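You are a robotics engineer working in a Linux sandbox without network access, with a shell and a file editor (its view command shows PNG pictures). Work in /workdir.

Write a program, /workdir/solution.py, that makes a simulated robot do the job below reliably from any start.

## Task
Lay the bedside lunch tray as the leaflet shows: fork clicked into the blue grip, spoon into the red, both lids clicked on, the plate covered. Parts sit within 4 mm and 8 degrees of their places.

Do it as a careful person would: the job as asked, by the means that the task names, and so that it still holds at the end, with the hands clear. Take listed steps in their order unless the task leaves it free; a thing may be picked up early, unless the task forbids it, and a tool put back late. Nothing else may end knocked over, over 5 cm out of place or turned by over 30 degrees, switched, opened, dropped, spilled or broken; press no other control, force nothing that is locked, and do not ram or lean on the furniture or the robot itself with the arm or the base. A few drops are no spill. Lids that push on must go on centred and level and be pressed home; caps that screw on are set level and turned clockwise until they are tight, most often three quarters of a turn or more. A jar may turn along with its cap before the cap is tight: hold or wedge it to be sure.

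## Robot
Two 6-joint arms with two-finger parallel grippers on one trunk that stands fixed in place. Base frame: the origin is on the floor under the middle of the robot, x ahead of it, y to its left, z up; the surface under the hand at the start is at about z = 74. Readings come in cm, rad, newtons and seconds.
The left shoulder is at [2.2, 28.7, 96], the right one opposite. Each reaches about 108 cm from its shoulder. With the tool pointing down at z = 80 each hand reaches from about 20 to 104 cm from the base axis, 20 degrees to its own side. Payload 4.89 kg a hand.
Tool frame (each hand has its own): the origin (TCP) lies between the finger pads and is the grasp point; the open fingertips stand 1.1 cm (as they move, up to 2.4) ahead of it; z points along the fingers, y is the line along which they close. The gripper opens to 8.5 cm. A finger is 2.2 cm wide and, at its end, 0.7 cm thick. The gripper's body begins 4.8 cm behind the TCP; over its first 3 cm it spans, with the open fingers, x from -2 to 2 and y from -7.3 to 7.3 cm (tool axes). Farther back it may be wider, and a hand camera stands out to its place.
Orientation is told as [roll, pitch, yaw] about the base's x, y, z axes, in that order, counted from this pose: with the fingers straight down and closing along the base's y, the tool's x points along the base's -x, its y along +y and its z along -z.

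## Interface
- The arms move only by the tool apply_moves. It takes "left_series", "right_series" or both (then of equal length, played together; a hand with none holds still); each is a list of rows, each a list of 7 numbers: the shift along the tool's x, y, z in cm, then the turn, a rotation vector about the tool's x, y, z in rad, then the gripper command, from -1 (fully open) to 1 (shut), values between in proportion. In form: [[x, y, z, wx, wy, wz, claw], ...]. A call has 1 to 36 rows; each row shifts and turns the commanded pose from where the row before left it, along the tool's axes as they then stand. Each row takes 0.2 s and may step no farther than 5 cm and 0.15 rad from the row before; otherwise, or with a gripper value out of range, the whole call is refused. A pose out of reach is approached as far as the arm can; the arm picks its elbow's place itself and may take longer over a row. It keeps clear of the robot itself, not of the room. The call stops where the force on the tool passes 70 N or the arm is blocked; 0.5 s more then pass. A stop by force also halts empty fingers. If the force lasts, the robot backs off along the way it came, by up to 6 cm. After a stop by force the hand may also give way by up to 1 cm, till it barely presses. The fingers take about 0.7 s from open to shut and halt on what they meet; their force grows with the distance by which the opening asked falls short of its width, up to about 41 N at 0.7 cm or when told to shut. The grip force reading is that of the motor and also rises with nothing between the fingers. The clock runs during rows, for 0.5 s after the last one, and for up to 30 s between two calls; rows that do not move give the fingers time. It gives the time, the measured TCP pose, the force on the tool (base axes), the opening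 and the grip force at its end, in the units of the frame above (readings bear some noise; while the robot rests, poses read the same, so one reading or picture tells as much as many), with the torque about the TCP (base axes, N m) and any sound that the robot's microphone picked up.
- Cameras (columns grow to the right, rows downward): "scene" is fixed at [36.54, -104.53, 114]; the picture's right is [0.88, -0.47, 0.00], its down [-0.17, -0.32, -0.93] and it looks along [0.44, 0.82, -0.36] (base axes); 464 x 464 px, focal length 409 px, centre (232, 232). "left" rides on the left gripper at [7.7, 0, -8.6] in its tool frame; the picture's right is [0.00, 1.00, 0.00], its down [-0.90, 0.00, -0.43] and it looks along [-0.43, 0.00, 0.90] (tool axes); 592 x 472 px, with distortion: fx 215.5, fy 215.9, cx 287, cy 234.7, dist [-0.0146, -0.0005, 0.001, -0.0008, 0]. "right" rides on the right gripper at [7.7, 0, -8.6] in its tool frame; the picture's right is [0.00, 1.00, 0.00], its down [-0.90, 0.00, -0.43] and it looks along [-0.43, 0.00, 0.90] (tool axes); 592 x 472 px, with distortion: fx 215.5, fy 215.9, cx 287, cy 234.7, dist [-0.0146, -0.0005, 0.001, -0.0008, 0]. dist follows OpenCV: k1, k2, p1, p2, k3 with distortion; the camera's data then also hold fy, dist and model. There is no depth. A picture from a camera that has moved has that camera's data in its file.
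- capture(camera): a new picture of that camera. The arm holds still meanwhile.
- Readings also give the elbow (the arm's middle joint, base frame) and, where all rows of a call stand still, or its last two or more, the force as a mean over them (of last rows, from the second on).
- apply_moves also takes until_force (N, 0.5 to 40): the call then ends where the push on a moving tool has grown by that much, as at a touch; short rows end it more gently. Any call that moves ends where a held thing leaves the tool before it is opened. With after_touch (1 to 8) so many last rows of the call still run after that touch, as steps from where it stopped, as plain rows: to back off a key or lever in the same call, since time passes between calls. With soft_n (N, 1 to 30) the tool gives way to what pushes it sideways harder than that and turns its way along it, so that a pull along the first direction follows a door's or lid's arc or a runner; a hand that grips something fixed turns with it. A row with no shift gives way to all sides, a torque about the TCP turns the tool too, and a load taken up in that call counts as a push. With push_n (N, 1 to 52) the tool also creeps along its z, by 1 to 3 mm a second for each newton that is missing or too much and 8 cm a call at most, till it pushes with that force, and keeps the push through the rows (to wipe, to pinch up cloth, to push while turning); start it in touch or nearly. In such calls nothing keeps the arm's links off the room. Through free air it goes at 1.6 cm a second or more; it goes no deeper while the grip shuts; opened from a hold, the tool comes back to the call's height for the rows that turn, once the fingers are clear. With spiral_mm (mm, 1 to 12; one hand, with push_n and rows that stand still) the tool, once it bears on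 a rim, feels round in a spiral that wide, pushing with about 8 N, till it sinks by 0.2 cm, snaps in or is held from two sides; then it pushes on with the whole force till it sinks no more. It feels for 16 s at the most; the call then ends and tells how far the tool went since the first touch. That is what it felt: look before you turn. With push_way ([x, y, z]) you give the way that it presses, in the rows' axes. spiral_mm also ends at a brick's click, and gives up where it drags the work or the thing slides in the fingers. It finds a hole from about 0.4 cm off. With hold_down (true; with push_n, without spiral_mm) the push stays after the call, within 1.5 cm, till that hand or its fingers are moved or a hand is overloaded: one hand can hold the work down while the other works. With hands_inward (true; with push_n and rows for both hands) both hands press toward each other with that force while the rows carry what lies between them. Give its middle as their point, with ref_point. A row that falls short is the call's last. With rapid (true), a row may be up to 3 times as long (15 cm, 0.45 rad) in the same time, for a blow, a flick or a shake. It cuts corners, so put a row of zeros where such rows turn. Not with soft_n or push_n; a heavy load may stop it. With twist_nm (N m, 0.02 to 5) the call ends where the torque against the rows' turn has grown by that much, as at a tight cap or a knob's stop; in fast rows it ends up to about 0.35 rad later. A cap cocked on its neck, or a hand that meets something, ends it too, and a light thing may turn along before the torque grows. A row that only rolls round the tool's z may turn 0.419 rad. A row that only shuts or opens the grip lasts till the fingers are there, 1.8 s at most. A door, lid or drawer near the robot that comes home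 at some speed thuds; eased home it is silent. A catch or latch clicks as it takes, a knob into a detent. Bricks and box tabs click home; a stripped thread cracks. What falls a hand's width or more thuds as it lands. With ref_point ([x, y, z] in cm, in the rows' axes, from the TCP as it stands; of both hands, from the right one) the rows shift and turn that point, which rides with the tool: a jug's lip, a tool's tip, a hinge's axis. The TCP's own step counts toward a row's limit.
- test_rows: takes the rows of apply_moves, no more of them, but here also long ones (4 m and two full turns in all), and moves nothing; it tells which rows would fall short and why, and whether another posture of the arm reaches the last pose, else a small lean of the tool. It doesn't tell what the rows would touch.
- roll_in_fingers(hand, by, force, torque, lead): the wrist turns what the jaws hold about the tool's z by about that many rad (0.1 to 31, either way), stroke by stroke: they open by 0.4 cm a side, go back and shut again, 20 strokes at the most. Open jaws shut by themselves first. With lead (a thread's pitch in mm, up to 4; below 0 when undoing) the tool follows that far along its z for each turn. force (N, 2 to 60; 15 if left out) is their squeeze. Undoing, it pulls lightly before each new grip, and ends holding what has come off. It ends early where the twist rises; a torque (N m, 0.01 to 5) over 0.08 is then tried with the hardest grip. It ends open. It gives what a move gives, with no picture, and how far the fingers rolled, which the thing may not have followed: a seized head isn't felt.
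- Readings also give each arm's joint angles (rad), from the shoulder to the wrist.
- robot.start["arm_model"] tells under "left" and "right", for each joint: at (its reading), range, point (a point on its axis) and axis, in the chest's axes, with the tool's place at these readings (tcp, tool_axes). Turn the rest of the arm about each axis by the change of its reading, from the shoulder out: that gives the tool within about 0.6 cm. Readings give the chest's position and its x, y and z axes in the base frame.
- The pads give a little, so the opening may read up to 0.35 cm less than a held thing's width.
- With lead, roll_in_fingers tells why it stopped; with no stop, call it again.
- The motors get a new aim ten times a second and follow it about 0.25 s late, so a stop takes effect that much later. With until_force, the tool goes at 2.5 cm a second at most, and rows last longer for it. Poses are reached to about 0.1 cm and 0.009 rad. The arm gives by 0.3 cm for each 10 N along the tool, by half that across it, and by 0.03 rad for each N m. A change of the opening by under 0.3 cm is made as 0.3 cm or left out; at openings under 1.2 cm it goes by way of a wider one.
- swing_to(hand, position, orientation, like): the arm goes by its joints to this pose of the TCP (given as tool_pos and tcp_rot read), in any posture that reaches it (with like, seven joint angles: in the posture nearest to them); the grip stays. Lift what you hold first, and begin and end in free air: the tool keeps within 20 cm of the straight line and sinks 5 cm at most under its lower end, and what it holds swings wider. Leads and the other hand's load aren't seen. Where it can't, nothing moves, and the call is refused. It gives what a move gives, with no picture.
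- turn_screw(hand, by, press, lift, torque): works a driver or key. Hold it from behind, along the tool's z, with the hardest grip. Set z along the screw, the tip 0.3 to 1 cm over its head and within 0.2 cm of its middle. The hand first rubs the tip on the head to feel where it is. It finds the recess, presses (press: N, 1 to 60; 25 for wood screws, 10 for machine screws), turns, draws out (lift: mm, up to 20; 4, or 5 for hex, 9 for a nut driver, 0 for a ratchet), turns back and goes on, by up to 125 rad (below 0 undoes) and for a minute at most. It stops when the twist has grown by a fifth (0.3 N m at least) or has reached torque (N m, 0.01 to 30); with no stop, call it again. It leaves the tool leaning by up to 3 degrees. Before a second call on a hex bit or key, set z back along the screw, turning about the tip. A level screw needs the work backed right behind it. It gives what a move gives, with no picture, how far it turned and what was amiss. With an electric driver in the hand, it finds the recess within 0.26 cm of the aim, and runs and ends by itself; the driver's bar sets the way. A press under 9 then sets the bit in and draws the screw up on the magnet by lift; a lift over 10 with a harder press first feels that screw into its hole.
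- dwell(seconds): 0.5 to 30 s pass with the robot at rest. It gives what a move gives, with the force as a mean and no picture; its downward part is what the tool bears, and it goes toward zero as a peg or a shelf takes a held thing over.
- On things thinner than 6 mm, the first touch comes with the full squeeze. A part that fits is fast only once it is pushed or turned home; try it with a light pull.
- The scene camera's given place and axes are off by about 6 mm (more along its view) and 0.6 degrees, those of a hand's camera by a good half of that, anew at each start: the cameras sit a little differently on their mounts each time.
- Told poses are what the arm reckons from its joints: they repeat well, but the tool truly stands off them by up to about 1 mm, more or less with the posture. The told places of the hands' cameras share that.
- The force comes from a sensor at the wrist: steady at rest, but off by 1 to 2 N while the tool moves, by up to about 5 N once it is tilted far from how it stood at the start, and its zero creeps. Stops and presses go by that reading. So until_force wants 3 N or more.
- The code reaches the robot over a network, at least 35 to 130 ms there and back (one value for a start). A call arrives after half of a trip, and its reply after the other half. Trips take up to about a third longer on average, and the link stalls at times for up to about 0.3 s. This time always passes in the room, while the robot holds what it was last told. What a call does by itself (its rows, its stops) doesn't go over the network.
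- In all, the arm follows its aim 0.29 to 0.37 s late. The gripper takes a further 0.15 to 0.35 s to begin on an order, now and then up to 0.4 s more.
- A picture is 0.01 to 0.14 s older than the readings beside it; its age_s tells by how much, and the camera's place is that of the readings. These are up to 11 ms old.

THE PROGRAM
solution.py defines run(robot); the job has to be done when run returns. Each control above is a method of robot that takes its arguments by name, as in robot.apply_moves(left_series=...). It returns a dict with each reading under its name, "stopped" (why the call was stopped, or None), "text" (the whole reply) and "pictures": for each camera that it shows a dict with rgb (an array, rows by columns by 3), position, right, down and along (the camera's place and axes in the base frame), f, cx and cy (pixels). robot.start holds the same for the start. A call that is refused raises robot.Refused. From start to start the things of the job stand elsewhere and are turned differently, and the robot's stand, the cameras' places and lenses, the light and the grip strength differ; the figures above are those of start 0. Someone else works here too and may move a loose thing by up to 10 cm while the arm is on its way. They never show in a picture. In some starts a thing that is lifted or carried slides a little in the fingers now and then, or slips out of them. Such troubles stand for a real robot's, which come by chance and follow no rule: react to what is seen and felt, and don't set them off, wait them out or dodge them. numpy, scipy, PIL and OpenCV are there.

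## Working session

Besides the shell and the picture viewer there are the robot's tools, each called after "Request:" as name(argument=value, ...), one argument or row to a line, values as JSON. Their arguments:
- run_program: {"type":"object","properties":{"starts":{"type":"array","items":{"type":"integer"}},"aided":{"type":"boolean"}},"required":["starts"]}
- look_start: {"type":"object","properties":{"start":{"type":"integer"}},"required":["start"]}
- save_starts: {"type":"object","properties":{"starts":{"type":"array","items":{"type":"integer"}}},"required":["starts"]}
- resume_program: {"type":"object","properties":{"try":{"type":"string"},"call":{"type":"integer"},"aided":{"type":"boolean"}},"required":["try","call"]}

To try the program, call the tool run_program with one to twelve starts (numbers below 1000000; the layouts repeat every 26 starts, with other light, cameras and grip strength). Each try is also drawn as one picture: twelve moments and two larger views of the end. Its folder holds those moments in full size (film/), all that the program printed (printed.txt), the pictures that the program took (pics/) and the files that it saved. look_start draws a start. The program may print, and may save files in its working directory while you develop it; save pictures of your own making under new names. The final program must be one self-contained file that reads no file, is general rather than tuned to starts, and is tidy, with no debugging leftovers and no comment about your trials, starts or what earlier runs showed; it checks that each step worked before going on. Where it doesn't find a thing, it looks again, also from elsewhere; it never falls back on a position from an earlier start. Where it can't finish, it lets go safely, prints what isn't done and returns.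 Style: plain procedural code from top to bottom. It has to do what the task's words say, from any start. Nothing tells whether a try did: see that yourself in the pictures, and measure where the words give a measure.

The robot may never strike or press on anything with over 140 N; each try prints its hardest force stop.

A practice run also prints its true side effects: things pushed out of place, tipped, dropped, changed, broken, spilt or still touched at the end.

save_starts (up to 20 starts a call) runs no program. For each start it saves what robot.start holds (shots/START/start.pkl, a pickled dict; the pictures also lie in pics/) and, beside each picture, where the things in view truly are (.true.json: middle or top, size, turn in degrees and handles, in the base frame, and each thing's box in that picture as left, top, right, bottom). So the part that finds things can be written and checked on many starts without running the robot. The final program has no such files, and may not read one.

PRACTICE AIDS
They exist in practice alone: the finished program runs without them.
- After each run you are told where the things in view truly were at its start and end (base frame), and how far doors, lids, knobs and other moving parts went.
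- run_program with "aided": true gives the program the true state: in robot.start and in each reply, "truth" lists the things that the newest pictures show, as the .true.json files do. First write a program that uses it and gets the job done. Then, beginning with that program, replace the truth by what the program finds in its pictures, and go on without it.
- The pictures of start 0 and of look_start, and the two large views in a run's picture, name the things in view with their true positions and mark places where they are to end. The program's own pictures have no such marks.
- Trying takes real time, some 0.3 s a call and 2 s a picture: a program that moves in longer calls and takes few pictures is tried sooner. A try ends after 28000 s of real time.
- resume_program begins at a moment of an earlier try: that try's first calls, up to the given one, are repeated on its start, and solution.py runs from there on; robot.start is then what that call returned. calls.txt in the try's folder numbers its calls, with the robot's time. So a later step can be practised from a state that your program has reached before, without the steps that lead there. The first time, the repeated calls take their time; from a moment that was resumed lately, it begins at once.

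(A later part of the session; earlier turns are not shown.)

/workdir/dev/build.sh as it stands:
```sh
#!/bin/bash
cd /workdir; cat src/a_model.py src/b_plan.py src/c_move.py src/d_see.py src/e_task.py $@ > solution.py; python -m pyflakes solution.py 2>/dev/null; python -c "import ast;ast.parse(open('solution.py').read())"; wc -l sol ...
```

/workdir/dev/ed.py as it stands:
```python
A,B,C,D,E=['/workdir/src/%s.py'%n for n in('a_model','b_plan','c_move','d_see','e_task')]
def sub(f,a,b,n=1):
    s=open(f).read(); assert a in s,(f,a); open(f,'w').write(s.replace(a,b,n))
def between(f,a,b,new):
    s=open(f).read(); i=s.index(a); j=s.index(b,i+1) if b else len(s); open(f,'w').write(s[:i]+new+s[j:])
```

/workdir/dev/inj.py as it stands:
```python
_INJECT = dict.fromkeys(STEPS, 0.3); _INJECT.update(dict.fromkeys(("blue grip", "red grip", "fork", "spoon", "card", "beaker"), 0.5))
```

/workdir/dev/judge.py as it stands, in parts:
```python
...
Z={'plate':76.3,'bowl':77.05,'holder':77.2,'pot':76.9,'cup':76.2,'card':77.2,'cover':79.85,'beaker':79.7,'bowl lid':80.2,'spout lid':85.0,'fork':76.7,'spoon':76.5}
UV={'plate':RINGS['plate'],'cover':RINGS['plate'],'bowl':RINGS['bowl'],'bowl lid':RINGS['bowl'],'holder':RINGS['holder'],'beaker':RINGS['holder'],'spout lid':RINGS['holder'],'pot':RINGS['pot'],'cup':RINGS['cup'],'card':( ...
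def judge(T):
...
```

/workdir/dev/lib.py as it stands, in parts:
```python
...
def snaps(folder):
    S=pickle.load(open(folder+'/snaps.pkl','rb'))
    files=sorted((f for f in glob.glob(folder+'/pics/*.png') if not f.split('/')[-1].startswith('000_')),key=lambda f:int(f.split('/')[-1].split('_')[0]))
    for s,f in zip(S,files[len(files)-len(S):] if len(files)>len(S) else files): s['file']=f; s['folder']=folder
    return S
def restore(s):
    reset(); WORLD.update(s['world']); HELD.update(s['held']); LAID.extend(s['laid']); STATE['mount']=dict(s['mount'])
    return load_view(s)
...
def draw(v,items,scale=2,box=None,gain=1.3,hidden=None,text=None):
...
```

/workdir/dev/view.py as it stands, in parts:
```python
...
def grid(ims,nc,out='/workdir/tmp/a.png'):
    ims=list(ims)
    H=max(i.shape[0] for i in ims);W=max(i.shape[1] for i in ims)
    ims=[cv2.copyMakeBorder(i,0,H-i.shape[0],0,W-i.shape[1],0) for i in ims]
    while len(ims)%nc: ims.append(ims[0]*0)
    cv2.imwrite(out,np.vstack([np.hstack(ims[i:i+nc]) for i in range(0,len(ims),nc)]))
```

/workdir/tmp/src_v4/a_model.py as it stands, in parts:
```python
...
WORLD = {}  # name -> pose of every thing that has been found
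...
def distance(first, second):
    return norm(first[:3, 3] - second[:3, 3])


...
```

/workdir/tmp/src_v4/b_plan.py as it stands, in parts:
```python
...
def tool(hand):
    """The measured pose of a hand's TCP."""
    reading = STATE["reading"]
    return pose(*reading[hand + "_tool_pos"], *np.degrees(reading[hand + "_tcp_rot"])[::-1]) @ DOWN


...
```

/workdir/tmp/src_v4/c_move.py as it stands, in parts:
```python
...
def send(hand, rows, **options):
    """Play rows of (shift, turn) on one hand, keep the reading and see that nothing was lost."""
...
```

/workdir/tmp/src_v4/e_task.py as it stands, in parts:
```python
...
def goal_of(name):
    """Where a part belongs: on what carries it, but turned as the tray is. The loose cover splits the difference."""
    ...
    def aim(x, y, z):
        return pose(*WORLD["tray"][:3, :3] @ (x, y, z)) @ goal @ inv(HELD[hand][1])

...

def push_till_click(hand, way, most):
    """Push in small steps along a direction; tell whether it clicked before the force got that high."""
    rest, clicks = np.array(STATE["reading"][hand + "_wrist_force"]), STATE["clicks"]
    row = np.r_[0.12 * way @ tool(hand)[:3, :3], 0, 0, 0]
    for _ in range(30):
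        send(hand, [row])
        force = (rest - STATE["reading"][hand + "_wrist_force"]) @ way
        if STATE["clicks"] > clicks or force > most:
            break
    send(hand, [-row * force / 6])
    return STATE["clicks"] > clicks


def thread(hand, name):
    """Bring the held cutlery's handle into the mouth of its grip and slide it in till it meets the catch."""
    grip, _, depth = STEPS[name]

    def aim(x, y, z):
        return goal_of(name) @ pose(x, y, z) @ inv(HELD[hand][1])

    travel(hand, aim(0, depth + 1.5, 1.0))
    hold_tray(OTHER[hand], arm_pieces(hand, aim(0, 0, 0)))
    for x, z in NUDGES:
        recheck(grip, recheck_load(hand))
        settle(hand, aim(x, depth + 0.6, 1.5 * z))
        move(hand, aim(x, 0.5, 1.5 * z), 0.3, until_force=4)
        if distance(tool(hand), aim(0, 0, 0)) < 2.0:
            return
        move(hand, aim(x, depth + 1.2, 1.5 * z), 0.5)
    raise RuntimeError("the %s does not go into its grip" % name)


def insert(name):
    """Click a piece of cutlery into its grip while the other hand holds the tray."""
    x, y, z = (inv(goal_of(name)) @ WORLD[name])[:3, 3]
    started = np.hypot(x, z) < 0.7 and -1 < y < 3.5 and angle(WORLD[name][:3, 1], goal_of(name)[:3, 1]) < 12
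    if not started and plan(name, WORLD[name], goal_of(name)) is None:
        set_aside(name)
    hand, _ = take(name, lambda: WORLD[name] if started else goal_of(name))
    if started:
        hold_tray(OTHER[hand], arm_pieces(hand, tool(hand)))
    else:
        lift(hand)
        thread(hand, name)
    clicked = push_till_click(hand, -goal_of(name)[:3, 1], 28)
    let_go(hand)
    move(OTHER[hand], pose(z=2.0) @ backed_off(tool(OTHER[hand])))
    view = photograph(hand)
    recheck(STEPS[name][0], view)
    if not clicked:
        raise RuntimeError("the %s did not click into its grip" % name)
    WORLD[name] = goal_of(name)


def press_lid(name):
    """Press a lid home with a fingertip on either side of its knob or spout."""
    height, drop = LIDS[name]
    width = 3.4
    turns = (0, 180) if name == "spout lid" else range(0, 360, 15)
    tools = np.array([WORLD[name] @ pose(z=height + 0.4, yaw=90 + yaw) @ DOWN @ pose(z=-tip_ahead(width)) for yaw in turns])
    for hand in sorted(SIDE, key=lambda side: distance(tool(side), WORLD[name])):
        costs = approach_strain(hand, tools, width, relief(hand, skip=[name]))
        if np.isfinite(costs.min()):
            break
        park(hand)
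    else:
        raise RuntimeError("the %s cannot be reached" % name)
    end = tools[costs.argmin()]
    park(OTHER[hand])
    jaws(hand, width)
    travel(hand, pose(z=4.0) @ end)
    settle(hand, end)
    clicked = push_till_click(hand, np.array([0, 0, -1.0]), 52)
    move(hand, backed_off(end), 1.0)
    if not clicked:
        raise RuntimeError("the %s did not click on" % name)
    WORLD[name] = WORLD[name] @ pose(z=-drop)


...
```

```bash
cd /workdir/dev; sed -i "s/'fork':(1.8,-0.85),'spoon':(6.6,-1.15)/'fork':(1.8,-1.15),'spoon':(6.6,-1.45)/" judge.py; python judge.py '023_*'; for k in 113 117 121 123; do echo == $k; grep -E "PRINT|= search" ../runs/023_start$k/log.txt | cut -c1-170; done
```

```text
023_start112 plate(-0.07 0.13 0.0) bowl(-0.02 0.10 0.0) holder(0.03 0.04 0.0) pot(0.06 0.05 0.0) cup(0.05 0.09 0.0) cover(0.13 0.14 0.1) beaker(-0.07 0.14 0.0) card(-0.16 -0.01 0.0) fork(0.04 0.01 0.1) spoon(-0.04 -0.02 0.0) bowl lid(-0.02 0.10 0.0) spout lid(-0.07 0.14 0.0 y2)
023_start113 plate(0.13 0.08 0.0 y-1) bowl(-0.04 0.04 0.0) holder(0.14 -0.02 0.0 y-1) pot(0.07 0.08 0.0) cup(0.17 -0.09 0.0) cover(0.13 -0.02 0.1) beaker(0.04 -0.02 0.0) card(0.17 -0.05 0.0) fork(0.08 -0.08 0.0) spoon(0.17 -0.07 0.0 y-1) bowl lid(-0.04 0.04 0.0) spout lid(0.04 -0.02 0.0 y-3)
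023_start115 plate(-0.00 -0.10 0.0 y2) bowl(-0.00 0.10 0.0) holder(-0.20 -0.00 0.0 y1) pot(-0.20 -0.00 0.0) cup(-0.10 -0.10 0.0) cover(-0.00 -0.10 0.1) beaker(-0.30 -0.00 0.0) !!card(-0.20 -0.20 0.0 t5) fork(-0.00 0.05 0.0) spoon(0.00 0.05 0.0) bowl lid(-0.00 0.10 0.0) spout lid(-0.30 -0.00 0.0)
023_start116 plate(0.04 -0.07 0.0 y-1) bowl(-0.01 0.00 0.0) holder(-0.07 0.14 0.0) pot(0.06 0.05 0.0) cup(-0.05 -0.01 0.0) cover(0.04 -0.07 0.1) beaker(-0.07 0.14 0.0) card(0.04 0.00 0.0) fork(0.04 -0.09 0.0) spoon(0.06 -0.02 0.0) bowl lid(-0.01 0.00 0.0) spout lid(-0.07 0.14 0.0 y-2)
023_start117 plate(0.09 0.15 0.0) bowl(0.03 0.15 0.0) holder(-0.10 0.16 0.0) pot(-0.02 0.08 0.0) cup(-0.02 -0.01 0.0) cover(-0.11 0.04 0.1) beaker(-0.20 0.15 0.0) card(-0.04 -0.05 0.0) fork(-0.13 -0.06 0.1) spoon(-0.01 -0.01 0.0) bowl lid(0.03 0.15 0.0) spout lid(-0.20 0.15 0.0 y4)
023_start121 plate(0.03 0.08 0.0 y3) bowl(0.06 -0.16 0.0) holder(0.14 -0.02 0.0 y1) pot(0.07 0.08 0.0) cup(0.07 0.11 0.0) cover(-0.07 0.18 0.1) beaker(0.14 0.08 0.0) card(-0.03 0.06 0.0 y1) fork(-0.12 -0.08 0.1) spoon(-0.03 -0.06 0.0) bowl lid(0.06 -0.16 0.0) spout lid(0.14 0.08 0.0 y-2)
023_start123 plate(0.03 0.08 0.0) bowl(0.06 -0.16 0.0) holder(0.03 -0.22 0.0 y-1) pot(0.17 -0.12 0.0) cup(0.07 0.01 0.0) cover(0.13 0.08 0.1) beaker(0.03 -0.22 0.0) card(0.08 0.15 0.0 y-1) fork(-0.02 -0.08 0.1) spoon(-0.13 -0.06 0.0) bowl lid(0.06 -0.16 0.0) spout lid(0.03 -0.22 0.0 y-3)
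023_start124 plate(0.00 0.00 0.0 y2) bowl(-0.00 0.10 0.0) holder(0.00 0.10 0.0 y-2) pot(0.10 -0.10 0.0) cup(0.10 0.00 0.0) cover(0.00 0.10 0.1) beaker(0.00 0.10 0.0) card(0.00 -0.10 0.0) fork(-0.00 -0.05 0.0) spoon(-0.10 -0.05 0.0) bowl lid(-0.00 0.10 0.0) spout lid(0.00 0.10 0.0 y1)
== 113
 422.9  PRINT 423 s: the cup fell from the fingers
 460.9    = search  -> None ERR cup [-0.04 -0.1  -0.04] tilt 16/16 yaw -10/121.0 5s
 705.3  PRINT 705 s: the bowl lid is not where it was
 750.8    = search  -> None ERR bowl lid [-0.1  -0.09 -0.06] tilt 0/0 yaw -3/-164.0 
 993.1  PRINT 993 s: the spout lid is not quite in its place
1039.2    = search  -> None ERR spout lid [-0.01 -0.14 -0.06] tilt 0/0 yaw -94/-92.0 
1117.5  PRINT the tray is laid
== 117
 518.5  PRINT 518 s: the plate could not be grasped
 556.3    = search  -> None ERR plate [-0.13 -0.02  0.03] tilt 0/0 yaw -77/-77.0 
 954.5  PRINT the tray is laid
== 121
 343.2  PRINT 343 s: the spoon did not click into its grip
 384.3    = search  -> None ERR spoon [-0.23 -0.01  0.11] tilt 95/94 yaw -89/90.0 6s
 622.4  PRINT 622 s: the plate fell from the fingers
 661.9    = search  -> None ERR plate [ 0.06 -0.15  0.02] tilt 6/5 yaw -87/-87.0 5s
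 917.0  PRINT 917 s: the beaker is not where it was
 955.2    = search  -> None ERR beaker [-0.14 -0.05 -0.02] tilt 0/0 yaw -11/67.0 7s
1138.8  PRINT the tray is laid
== 123
 287.2  PRINT 287 s: the spoon fell from the fingers
 326.6    = search  -> None ERR spoon [0.1  0.08 0.17] tilt 98/98 yaw 167/-13.0 7s
 404.0      = search  -> None ERR holder [ 0.16  0.02 -0.05] tilt 0/0 yaw 94/-86.0 5s
1000.2  PRINT 1000 s: the spout lid fell from the fingers
1043.1    = search  -> None ERR spout lid [ 0.04  0.03 -0.03] tilt 0/0 yaw -25/-28.0 
1165.7  PRINT the tray is laid
```

```bash
cd /workdir/runs; show(){ awk -v a=$2 -v b=$3 '{t=$1+0; if(t>=a&&t<=b)print}' 023_start$1/log.txt | grep -v "= fit" | cut -c1-175 | sed 's/  */ /g'; }; echo 113; show 113 690 706;echo; show 113 965 994; echo 117; show 117 500 519; echo 121; show 121 315 344
```

```text
113
 692.0 = misplaced (bowl lid) -> 67.49 
 692.0 = plan (bowl lid) -> (right, <0.00 -0.00 3.76|-80 0 180>, 0.00, <57.45 -15.49 78.90|1 0 0>) 
 692.0 > take (bowl lid, f)
 692.0 = plan (bowl lid) -> (right, <0.00 -0.00 3.76|-80 0 180>, 0.00, <57.45 -15.49 78.90|1 0 0>) 
 692.0 .370 r 9 [ 68.13 -28.51 103.59] F [-1. -0.4 -0.2] w 2.4 g 0.0 
 695.7 photo 371 right look_at:
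 695.7 .372 r 2 [ 68.12 -28.51 103.59] F [-1.1 -0.1 0. ] w 4.8 g 0.1 
 697.6 .373 r 16 [ 73.18 -41.58 85.29] F [-0.9 0.4 0.4] w 4.8 g 0.1 
 701.6 photo 374 right take:bowl lid
 701.6 = find (bowl lid) -> (<73.16 -41.46 74.00|-0 0 0>, 0.76) 
 701.6 = recheck (bowl lid) -> 0.06 ERR bowl lid [-0.04 -0.06 -0.03] tilt 0/0 yaw -0/-163.0 
 701.6 .375 r 2 [ 73.2 -41.41 83.77] F [-0.5 0.3 -0.1] w 4.8 g 0.1 
 703.0 .376 r 2 [ 73.19 -41.4 83.75] F [-0.6 0. 0. ] w 4.8 g 0.0 
 704.2 .377 r 2 [ 73.12 -41.49 83.75] F [-0.7 0.2 0. ] w 4.8 g 0.0 
 705.3 photo 378 right take:bowl lid
 705.3 = find (bowl lid) -> (<73.16 -41.46 74.00|-0 0 0>, 0.00) 
 705.3 ! recheck RuntimeError('the bowl lid is not where it was')
 705.3 ! take RuntimeError('the bowl lid is not where it was')
 705.3 ! lay RuntimeError('the bowl lid is not where it was')
 705.3 PRINT 705 s: the bowl lid is not where it was
 705.3 > lay (bowl lid, 1)
 705.3 > search (bowl lid)
 705.3 .379 r 2 [ 73.11 -41.48 83.75] F [-0.6 0.2 0. ] w 8.47 g 0.1 

 965.1 photo 514 right take:spout lid
 965.1 = find (spout lid) -> (<45.18 -19.94 74.00|71 0 0>, 0.67) 
 965.1 = recheck (spout lid) -> 0.04 ERR spout lid [-0.02 -0.04 -0.03] tilt 0/0 yaw 71/69.0 
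 965.1 .515 r 10 until=4 [ 45.21 -19.98 76.28] F [-0.7 -0.3 -0.3] w 7.44 g 0.0 
 968.7 .516 r 2 [ 45.3 -19.88 76.19] F [-0.9 0. -0.3] w 7.44 g 0.1 
 969.8 .517 r 2 [ 45.09 -19.95 76.24] F [-0.5 0.3 -0.4] w 7.44 g 0.1 
 971.0 .518 r 2 [ 45.22 -19.95 76.16] F [-0.5 0. -0.3] w 7.44 g 0.1 
 972.1 .519 r 2 [ 45.22 -19.95 76.18] F [-0.6 -0.1 -0.3] w 5.59 g 35.3 
 974.5 = take -> (right, <73.11 -13.15 83.50|-89 0 0>) 
 974.5 .520 r 4 [ 45.19 -19.96 78.7 ] F [-0.7 -0.4 -0.7] w 5.59 g 35.5 
 976.0 photo 521 right recheck_load:
 976.0 = recheck_load (right) -> v521 ERR spout lid [-0.06 -0.1 -0.01] tilt 2/1 yaw 71/69.0 
 976.0 > put (right, <73.11 -13.15 83.50|-89 0 0>, 0.80)
 976.0 .522 r 29 [ 73. -13.06 88.03] F [-0.9 -0.4 -0.5] w 5.59 g 36.0 
 982.9 photo 523 right recheck_load:
 982.9 = recheck_load (right) -> v523 ERR spout lid [ 0.03 -0.09 -0.08] tilt 0/1 yaw -88/-91.0 
 982.9 .524 r 2 [ 73.07 -13.17 87. ] F [-0.9 -0.4 -0.6] w 5.59 g 35.6 
 984.3 .525 r 11 until=3 [ 73.15 -13.13 85.62] F [-0.2 -0.5 0.6] w 5.59 g 35.7 the force on the tool changed by as much as w 
 987.0 .526 r 2 [ 73.15 -13.13 85.61] F [-0.2 -0.4 0. ] w 6.48 g 0.0 
 988.5 .527 r 5 [ 73.09 -13.17 89.4 ] F [-0.6 -0.6 -0.4] w 6.48 g 0.0 
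 990.3 .528 r 2 [ 73.09 -13.17 89.4 ] F [-0.6 -0.4 -0.2] w 7.39 g 0.1 
 991.8 .529 r 3 [ 73.07 -13.22 93.13] F [-0.4 -0.3 -0.4] w 7.39 g 0.0 
 993.1 photo 530 right carry:spout lid
 993.1 = find (spout lid) -> (<73.20 -13.17 83.50|-95 0 0>, 0.62) 
 993.1 = recheck (spout lid) -> 0.35 ERR spout lid [-0. -0.16 -0.03] tilt 0/0 yaw -94/-92.0 
 993.1 = misplaced (spout lid) -> 0.83 
 993.1 ! lay RuntimeError('the spout lid is not quite in its place')
 993.1 PRINT 993 s: the spout lid is not quite in its place
 993.1 > lay (spout lid, 1)
 993.1 > search (spout lid)
 993.1 .531 r 2 [ 73.06 -13.21 93.13] F [-0.6 -0.1 -0.5] w 8.47 g 0.0 
117
 500.6 .270 r 20 [55.05 19.26 85.15] F [ 0.2 -1. 0.4] w 2.44 g 0.1 
 505.4 photo 271 right take:plate
 505.4 = find (plate) -> (<61.96 23.39 74.00|-78 0 0>, 0.61) 
 505.4 = recheck (plate) -> 0.15 ERR plate [ 0.06 -0.01 -0.02] tilt 0/0 yaw -78/-78.0 
 505.4 .272 r 2 [55.12 19.05 83.61] F [-0.1 -0.4 0. ] w 2.44 g 0.1 
 506.8 photo 273 right take:plate
 506.8 = find (plate) -> (<61.94 23.39 74.00|-78 0 0>, 0.56) 
 506.8 = recheck (plate) -> 0.04 ERR plate [ 0.04 -0.01 -0.02] tilt 0/0 yaw -77/-78.0 
 506.8 .274 r 11 until=4 [55.13 19.07 77.55] F [-0.2 0.1 0.6] w 2.44 g 0.0 
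 510.3 .275 r 2 [55.06 18.98 77.55] F [ 0.1 -0.3 0.8] w 2.44 g 0.1 
 511.4 .276 r 2 [55.21 19.02 77.65] F [ 0.6 -0.4 -0.1] w 2.44 g 0.1 
 512.5 .277 r 2 [55.06 18.99 77.56] F [ 0.2 -0.7 0.5] w 2.44 g 0.0 
 513.6 .278 r 2 [55.05 18.99 77.56] F [-0.2 -0.4 0.1] w 0.0 g 22.8 
 515.3 .279 r 2 [55.05 18.99 77.56] F [-0.1 -0.4 0.4] w 2.39 g 0.1 
 516.8 .280 r 5 [55.03 18.99 85.05] F [ 0. -0.5 -0.1] w 2.39 g 0.1 
 518.5 ! take RuntimeError('the plate could not be grasped')
 518.5 ! lay RuntimeError('the plate could not be grasped')
 518.5 PRINT 518 s: the plate could not be grasped
 518.5 > lay (plate, 1)
 518.5 > search (plate)
 518.5 .281 r 20 [ 46.06 -50. 102.87] F [ 0.2 -0.5 0.2] w 2.39 g 0.1 
121
 315.2 .160 r 1 [67.84 -5.13 78.47] F [ 0.2 -1.5 -1. ] w 1.01 g 29.7 
 316.0 .161 r 1 [67.72 -5.18 78.39] F [-0.1 -1.4 -1.7] w 1.01 g 30.1 
 316.9 .162 r 1 [67.63 -5.18 78.43] F [-0.1 -1. -1.6] w 1.01 g 30.1 
 317.7 .163 r 1 [67.51 -5.2 78.45] F [-0.5 -0.8 -1.7] w 1.01 g 30.0 
 318.6 .164 r 1 [67.36 -5.17 78.42] F [ 0.2 -1.1 -0.8] w 1.01 g 29.8 
 319.4 .165 r 1 [67.18 -5.13 78.42] F [ 0.1 -1.1 -1. ] w 1.01 g 30.4 
 320.2 .166 r 1 [67.14 -5.14 78.45] F [ 0.5 -1.2 -0.8] w 1.01 g 29.4 
 321.1 .167 r 1 [67.02 -5.18 78.46] F [-0.5 -1.2 -1.4] w 1.01 g 30.0 
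 321.9 .168 r 1 [66.9 -5.18 78.4 ] F [-0.5 -0.9 -1.1] w 1.01 g 29.9 
 322.9 .169 r 1 [66.81 -5.17 78.46] F [-0.6 -0.6 -1.1] w 1.01 g 30.1 
 323.8 .170 r 1 [66.57 -5.16 78.46] F [-0.1 -1.2 -1. ] w 1.01 g 29.9 
 324.6 .171 r 1 [66.52 -5.14 78.41] F [-0.5 -0.7 -0.3] w 1.01 g 30.2 
 325.5 .172 r 1 [66.44 -5.16 78.45] F [ 0. -0.1 -0.3] w 1.01 g 29.8 
 326.3 .173 r 1 [66.29 -5.18 78.45] F [ 0.1 -0.1 -1.1] w 1.01 g 30.6 
 327.2 .174 r 1 [66.23 -5.19 78.45] F [-0.3 -0.2 -1.2] w 1.01 g 29.9 
 328.0 .175 r 1 [66.05 -5.12 78.44] F [-0.3 -0.3 -1.2] w 1.01 g 30.1 
 328.9 .176 r 1 [65.9 -5.17 78.47] F [-0.1 -0.4 -0.9] w 1.01 g 29.4 
 329.7 .177 r 1 [65.84 -5.18 78.42] F [ 0.4 -0.6 -1.1] w 1.01 g 30.3 
 330.5 .178 r 1 [65.68 -5.14 78.46] F [ 1.2 -0.9 -1. ] w 1.01 g 29.7 
 331.4 .179 r 1 [65.62 -5.18 78.47] F [ 2.6 -0.2 -1.5] w 1.01 g 30.1 
 332.2 .180 r 1 [65.38 -5.14 78.37] F [-0.1 -0.6 -0.5] w 1.01 g 30.2 
 333.1 .181 r 1 [65.34 -5.14 78.41] F [ 0.6 -0.7 -0.7] w 1.01 g 29.9 
 333.9 .182 r 1 [65.23 -5.18 78.42] F [ 1.1 0.5 -1.3] w 1.01 g 30.3 
 334.8 .183 r 1 [65.23 -5.18 78.42] F [ 1.1 0.2 -1.2] w 1.01 g 29.7 
 335.6 = push_till_click -> False 
 335.6 .184 r 2 [65.27 -5.17 78.49] F [-0.7 -0.5 -0.2] w 1.89 g 0.0 
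 337.1 .185 r 5 [65.23 -5.21 82.24] F [-0.6 -1.1 -0.4] w 1.89 g 0.0 
 338.7 .186 r 2 [65.26 -5.17 82.19] F [-0.1 -0.3 0.1] w 2.97 g 0.0 
 340.1 .187 r 3 [65.27 -5.17 86.01] F [-0.5 -1.2 0.1] w 2.97 g 0.2 
 341.4 .188 l 6 [70.52 11.42 85.25] F [-0.8 -0.2 0.2] w 0.0 g 22.5 
 343.2 photo 189 right insert:spoon
 343.2 = find (red grip) -> (<52.58 -5.18 76.60|0 90 0>, 0.82) 
 343.2 = recheck (red grip) -> 4.16 ERR red grip [-0.12 -0.06 0. ] tilt 90/90 yaw -45/-90.0 
 343.2 ! lay RuntimeError('the spoon did not click into its grip')
 343.2 PRINT 343 s: the spoon did not click into its grip
 343.2 > lay (spoon, 1)
 343.2 > search (spoon)
 343.2 .190 l 15 [ 46.06 50. 103.13] F [ 0.3 -0.8 0.5] w 0.0 g 23.0 
```

```bash
cd /workdir/runs; show(){ awk -v a=$2 -v b=$3 '{t=$1+0; if(t>=a&&t<=b)print}' 023_start$1/log.txt | cut -c1-175 | sed 's/  */ /g'; }; show 121 278 316 | grep -v "= fit"; echo ...; show 121 384 470 | grep -v -E "= fit|photo"| grep -v -E " r 1 \[" | head -60; echo 117;  show 117 556 610 | grep -E "find|recheck|plan|until| g [1-9]" | head -20; cd ../dev; cat > t_pics.py <<'EOF'
from lib import *
ims=[]
for a in sys.argv[1:]:
    d,i,*n=a.split(':'); s={s['id']:s for s in snaps('../runs/'+d)}[int(i)]; v=restore(s)
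    ims.append(draw(v,[(k,WORLD[k]) for k in n if k in WORLD],1,gain=1.1,text=a)[:400])
grid(ims,2)
EOF
python t_pics.py "023_start113:374:bowl lid" "023_start113:378:bowl lid" 023_start117:273:plate "023_start121:189:red grip"
```

```text
 278.2 photo 138 right recheck_load:
 278.2 = recheck_load (right) -> v138 ERR spoon [-0.06 0.06 -0.05] tilt 90/90 yaw 176/-4.0 
 278.2 > thread (right, spoon)
 278.2 .139 r 26 [70.92 -5.32 79.41] F [-0.5 -1.2 -0.6] w 1.01 g 30.0 
 284.3 > hold_tray (left, ([[64.7 -5.72 75.19]
 284.3 .140 l 15 [70.75 11.53 85.47] F [-0.5 -0.5 0.8] w 0.0 g 22.8 
 288.1 .141 l 5 [70.57 10.32 77.9 ] F [-0.6 -0.3 0.5] w 0.0 g 23.4 
 289.8 .142 l 7 until=4 [70.58 10.31 77.34] F [-0.5 0. 1.8] w 0.0 g 22.8 the force on the tool changed by as much as w 
 291.4 .143 l 5 push_=30 hold_=True [70.58 10.31 77.32] F [-8.6 1.1 29.3] w 0.0 g 20.1 
 293.1 photo 144 right recheck_load:
 293.1 = recheck_load (right) -> v144 ERR spoon [-0.07 0.01 0.01] tilt 90/94 yaw -90/90.0 
 293.1 = find (red grip) -> (<52.80 -5.24 76.60|0 90 0>, 0.73) 
 293.1 = recheck (red grip) -> 0.24 ERR red grip [-0.19 -0.01 0. ] tilt 90/90 yaw -45/-89.0 
 293.1 .145 r 2 [69.96 -5.14 78.4 ] F [-0.1 -0.9 -0.3] w 1.01 g 30.0 
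 295.3 .146 r 2 [70. -5.11 78.45] F [-0.5 -0.3 -0.4] w 1.01 g 29.8 
 296.4 .147 r 2 [69.95 -5.1 78.52] F [ 0.1 -0.5 -0.4] w 1.01 g 29.8 
 297.4 .148 r 18 until=4 [66.47 -5.12 78.41] F [-0.1 -0.8 -0.4] w 1.01 g 30.1 the force on the tool changed by as much as w 
 300.9 .149 r 10 [70.47 -5.14 78.57] F [-0.4 -1. -1.3] w 1.01 g 29.1 
 303.6 photo 150 right recheck_load:
 303.6 = recheck_load (right) -> v150 ERR spoon [-0.16 0.05 0.04] tilt 90/93 yaw -90/90.0 
 303.6 = find (red grip) -> (<56.73 -5.15 76.60|-0 90 0>, 0.66) 
 303.6 = recheck (red grip) -> 3.94 ERR red grip [ 0.03 0.05 -0.2 ] tilt 90/86 yaw -45/-91.0 
 303.6 .151 r 3 [73.85 -5.18 78.43] F [-0.2 -0.3 -0.7] w 1.01 g 29.8 
 305.2 .152 r 17 until=4 [68.78 -5.18 78.42] F [-0.4 -1.1 -0.8] w 1.01 g 30.5 
 309.3 > push_till_click (right, [-1. 0. -0.], 28)
 309.3 .153 r 1 [68.72 -5.17 78.45] F [-0.1 -0.7 -1.3] w 1.01 g 29.9 
 310.1 .154 r 1 [68.6 -5.18 78.45] F [-0.5 -0.6 -2.1] w 1.01 g 29.9 
 310.9 .155 r 1 [68.48 -5.19 78.39] F [ 0. -0.3 -1.4] w 1.01 g 30.3 
 311.8 .156 r 1 [68.29 -5.16 78.4 ] F [-0.4 -0.6 -1.1] w 1.01 g 29.3 
 312.6 .157 r 1 [68.24 -5.16 78.41] F [ 0. -0.7 -0.9] w 1.01 g 29.4 
 313.5 .158 r 1 [68.08 -5.18 78.44] F [-0.4 -1. -1.4] w 1.01 g 29.9 
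 314.3 .159 r 1 [68.01 -5.18 78.46] F [-0.6 -0.4 -1.1] w 1.01 g 29.5 
 315.2 .160 r 1 [67.84 -5.13 78.47] F [ 0.2 -1.5 -1. ] w 1.01 g 29.7 
 316.0 .161 r 1 [67.72 -5.18 78.39] F [-0.1 -1.4 -1.7] w 1.01 g 30.1 
...
 384.3 = find (spoon) -> (<65.26 -5.12 76.16|-89 -5 -5>, 0.75) 
 384.3 = search -> None ERR spoon [-0.23 -0.01 0.11] tilt 95/94 yaw -89/90.0 6s
 384.3 > inspect ()
 384.3 .208 r 16 [ 46.09 -50.06 103.05] F [-0.4 -0.7 -0.5] w 8.5 g 0.2 
 388.9 .209 l 2 [ 46.07 50. 103.13] F [0.6 0. 0.3] w 8.5 g 0.0 
 390.8 .210 l 15 [61.58 1.42 92.09] F [-1.6 -0.4 1.9] w 8.5 g 0.0 
 394.5 .212 l 12 [64.62 5.4 92.16] F [-1.5 -0.5 1.1] w 8.5 g 0.1 
 397.6 .214 l 23 [64.54 -2.6 92.12] F [1. 0. 0.4] w 8.5 g 0.1 
 403.0 .216 l 33 [67.58 3.13 92.41] F [ 0.8 -0.1 0.6] w 8.5 g 0.0 
 410.4 = misplaced (red grip) -> 0.14 
 410.4 = inspect -> None ERR tray [ 0.01 -0.13 -0.05] tilt 0/0 yaw -89/-89.0 
 410.4 .218 l 22 [ 46.2 49.98 103.07] F [ 0.5 -0.4 1. ] w 8.5 g 0.1 
 416.1 > take (spoon, f)
 416.1 = plan (spoon) -> (left, <-0.00 -0.33 1.95|-90 10 -180>, 0.00, <65.26 -5.12 76.16|-89 -5 -5>) 
 416.1 .219 l 16 [ 68.08 -5.02 103.19] F [ 0.1 -0.2 0.8] w 8.5 g 0.2 
 420.2 .221 l 2 [ 68.07 -4.99 103.21] F [-0.1 -0.4 0.9] w 2.97 g 0.1 
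 422.3 .222 l 6 [64.82 -4.61 85.56] F [ 0. -0.5 1.4] w 2.97 g 0.1 
 424.2 = find (spoon) -> (<65.35 -5.29 76.10|-89 -5 -5>, 0.56) 
 424.2 = recheck (spoon) -> 0.19 ERR spoon [-0.2 -0.18 0.13] tilt 95/94 yaw -89/90.0 
 424.2 .224 l 2 [64.86 -4.95 84.11] F [0.1 0. 1.2] w 2.97 g 0.0 
 425.5 = find (spoon) -> (<65.32 -5.29 76.13|-89 -5 -5>, 0.55) 
 425.5 = recheck (spoon) -> 0.02 ERR spoon [-0.21 -0.18 0.13] tilt 95/94 yaw -89/90.0 
 425.5 .226 l 10 until=4 [65.16 -5.15 78.17] F [-0.3 0. 1.7] w 2.97 g 0.0 
 428.9 .227 l 2 [65.13 -5.05 78.1 ] F [ 0.1 -0.3 1.3] w 2.97 g 0.0 
 430.0 .228 l 2 [65.09 -5.2 78.17] F [ 0. -0.3 0.9] w 2.97 g 0.1 
 431.0 .229 l 2 [65.12 -5.04 78.16] F [-0.2 -0.2 0.9] w 2.97 g 0.0 
 432.1 .230 l 2 [65.12 -5.04 78.16] F [-0.2 -0.4 1. ] w 1.01 g 29.6 
 433.7 = take -> (left, <65.26 -5.12 76.16|-89 -5 -5>) 
 433.7 > hold_tray (right, ([[65.57 -5.58 74.97]
 433.7 .231 r 2 [ 46.11 -50.01 103.06] F [-0.3 -0.9 -0.1] w 0.0 g 24.3 
 436.2 .232 r 15 [ 70.83 -16.51 85.24] F [-1. 0.2 0. ] w 0.0 g 24.2 
 439.8 .233 r 5 [ 70.88 -15.35 77.93] F [-0.4 -0.4 0.2] w 0.0 g 24.2 
 441.5 .234 r 8 until=4 [ 70.89 -15.4 77.35] F [-1.1 0.1 0.6] w 0.0 g 24.2 the force on the tool changed by as much as w 
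 443.4 .235 r 5 push_=30 hold_=True [ 70.88 -15.4 77.33] F [-9.1 -0.5 29.3] w 0.0 g 20.6 
 445.0 > push_till_click (left, [-1. -0.01 -0. ], 28)
 445.0 .236 l 1 [65.01 -5. 78.16] F [ 1.3 -0.3 1. ] w 1.01 g 29.7 
 446.0 .237 l 1 [64.89 -5.06 78.19] F [1.4 0.6 0.7] w 1.01 g 30.3 
 446.9 .238 l 1 [64.75 -5.01 78.2 ] F [ 1.8 -0.5 0.7] w 1.01 g 29.9 
 447.7 .239 l 1 [64.7 -5.03 78.2 ] F [3.1 0.1 1.1] w 1.01 g 29.9 
 448.5 .240 l 1 [64.53 -5.01 78.2 ] F [ 5. -0.8 0.9] w 1.01 g 30.0 
 449.4 .241 l 1 [64.48 -5.03 78.22] F [ 4.4 -0.1 2.1] w 1.01 g 29.2 
 450.2 .242 l 1 [64.36 -5. 78.24] F [ 6.1 -0.9 1.5] w 1.01 g 29.7 
 451.1 .243 l 1 [64.34 -5.02 78.24] F [ 7.5 -0.2 1.4] w 1.01 g 29.9 
 451.9 .244 l 1 [64.06 -5.01 78.27] F [ 4.2 -0.3 3. ] w 1.01 g 29.3 
 452.8 .245 l 1 [64.05 -5.01 78.27] F [ 5.4 -0.6 2.2] w 1.01 g 29.9 
 453.6 .246 l 1 [64.03 -4.98 78.29] F [10.4 -0.4 1.3] w 1.01 g 29.6 
 454.4 .247 l 1 [64.03 -4.97 78.29] F [10.1 -0.4 1.3] w 1.01 g 29.8 
 455.3 .248 l 1 [63.94 -4.99 78.34] F [12.8 -0.1 2. ] w 1.01 g 29.8 snap 
 456.1 .249 l 1 [63.95 -5. 78.34] F [6.6 0.6 3. ] w 1.01 g 29.7 
 457.0 = push_till_click -> True 
 457.0 .250 l 2 [63.94 -5. 78.31] F [ 0.1 -0.4 0.8] w 1.78 g 0.0 
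 459.3 .251 l 5 [63.65 -4.87 81.89] F [-0.1 -0.3 0.6] w 1.78 g 0.0 
 461.8 .252 l 2 [63.73 -4.92 81.83] F [-0.3 -0.5 1.1] w 3.01 g 0.1 
 463.2 .253 l 3 [63.52 -4.8 85.61] F [ 0. -0.1 1. ] w 3.01 g 0.0 
 464.4 .254 r 6 [ 70.88 -16.62 85.33] F [-0.1 0. -0.5] w 0.0 g 24.2 
 466.3 = find (red grip) -> (<52.72 -5.46 76.60|1 90 0>, 0.75) 
 466.3 = recheck (red grip) -> 0.19 ERR red grip [ 0.02 -0.19 0. ] tilt 90/90 yaw -44/-89.0 
 466.3 > inspect ()
 466.3 .256 r 15 [ 45.91 -49.87 102.97] F [-0.3 -0.7 0. ] w 0.0 g 23.6 
117
 556.3 = find (plate) -> (<70.77 23.18 74.05|-77 0 0>, 0.69) 
 588.8 = plan (plate) -> (left, <5.21 6.20 3.59|140 0 180>, 0.00, <65.06 1.32 74.70|-93 0 0>) 
 588.8 = plan (plate) -> (left, <5.21 6.20 3.59|140 0 180>, 0.00, <65.06 1.32 74.70|-93 0 0>) 
 600.0 = find (plate) -> (<70.83 23.21 74.05|-77 0 0>, 0.63) 
 600.0 = recheck (plate) -> 0.11 ERR plate [-0.07 0.01 0.03] tilt 0/0 yaw -77/-77.0 
 602.6 = find (plate) -> (<70.84 23.21 74.05|-76 0 0>, 0.62) 
 602.6 = recheck (plate) -> 0.01 ERR plate [-0.06 0.01 0.03] tilt 0/0 yaw -76/-77.0 
 602.6 .318 l 10 until=4 [78.1 19.55 77.59] F [-0.3 -0.1 0.2] w 2.44 g 0.1 
 609.5 .322 l 2 [78.07 19.56 77.68] F [-0.4 0.4 -0.2] w 0.39 g 27.6 
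```

View /workdir/tmp/a.png

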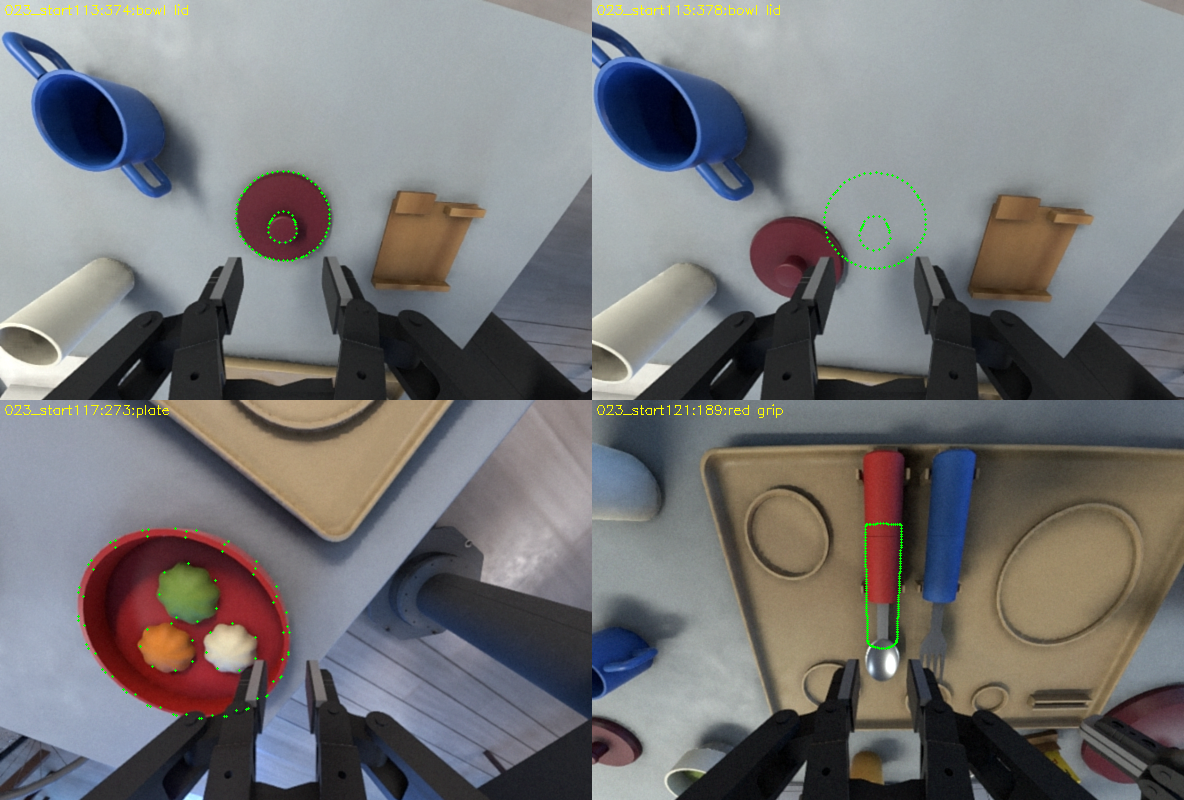

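```bash
cd /workdir/dev; python - <<'EOF'
from ed import *
sub(E,"if distance(tool(hand), aim(0, 0, 0)) < 2.0:","if distance(tool(hand), aim(0, 0, 0)) < depth - 1.6:")
sub(E,"""def push_till_click(hand, way, most):
    \"\"\"Push in small steps along a direction; tell whether it clicked before the force got that high.\"\"\"
""","""def push_till_click(hand, way, most, length):
    \"\"\"Push in small steps along a direction; tell whether it clicked within that force and length.\"\"\"
""")
sub(E,"    for _ in range(30):\n        send(hand, [row])","    for _ in range(int(length / 0.12)):\n        send(hand, [row])")
sub(E,"push_till_click(hand, -goal_of(name)[:3, 1], 28)","push_till_click(hand, -goal_of(name)[:3, 1], 28, 6.0)")
sub(E,"push_till_click(hand, np.array([0, 0, -1.0]), 52)","push_till_click(hand, np.array([0, 0, -1.0]), 52, 3.6)")
EOF
cd ..; dev/build.sh dev/inj.py dev/wrap.py
```

```text
1585 solution.py
```

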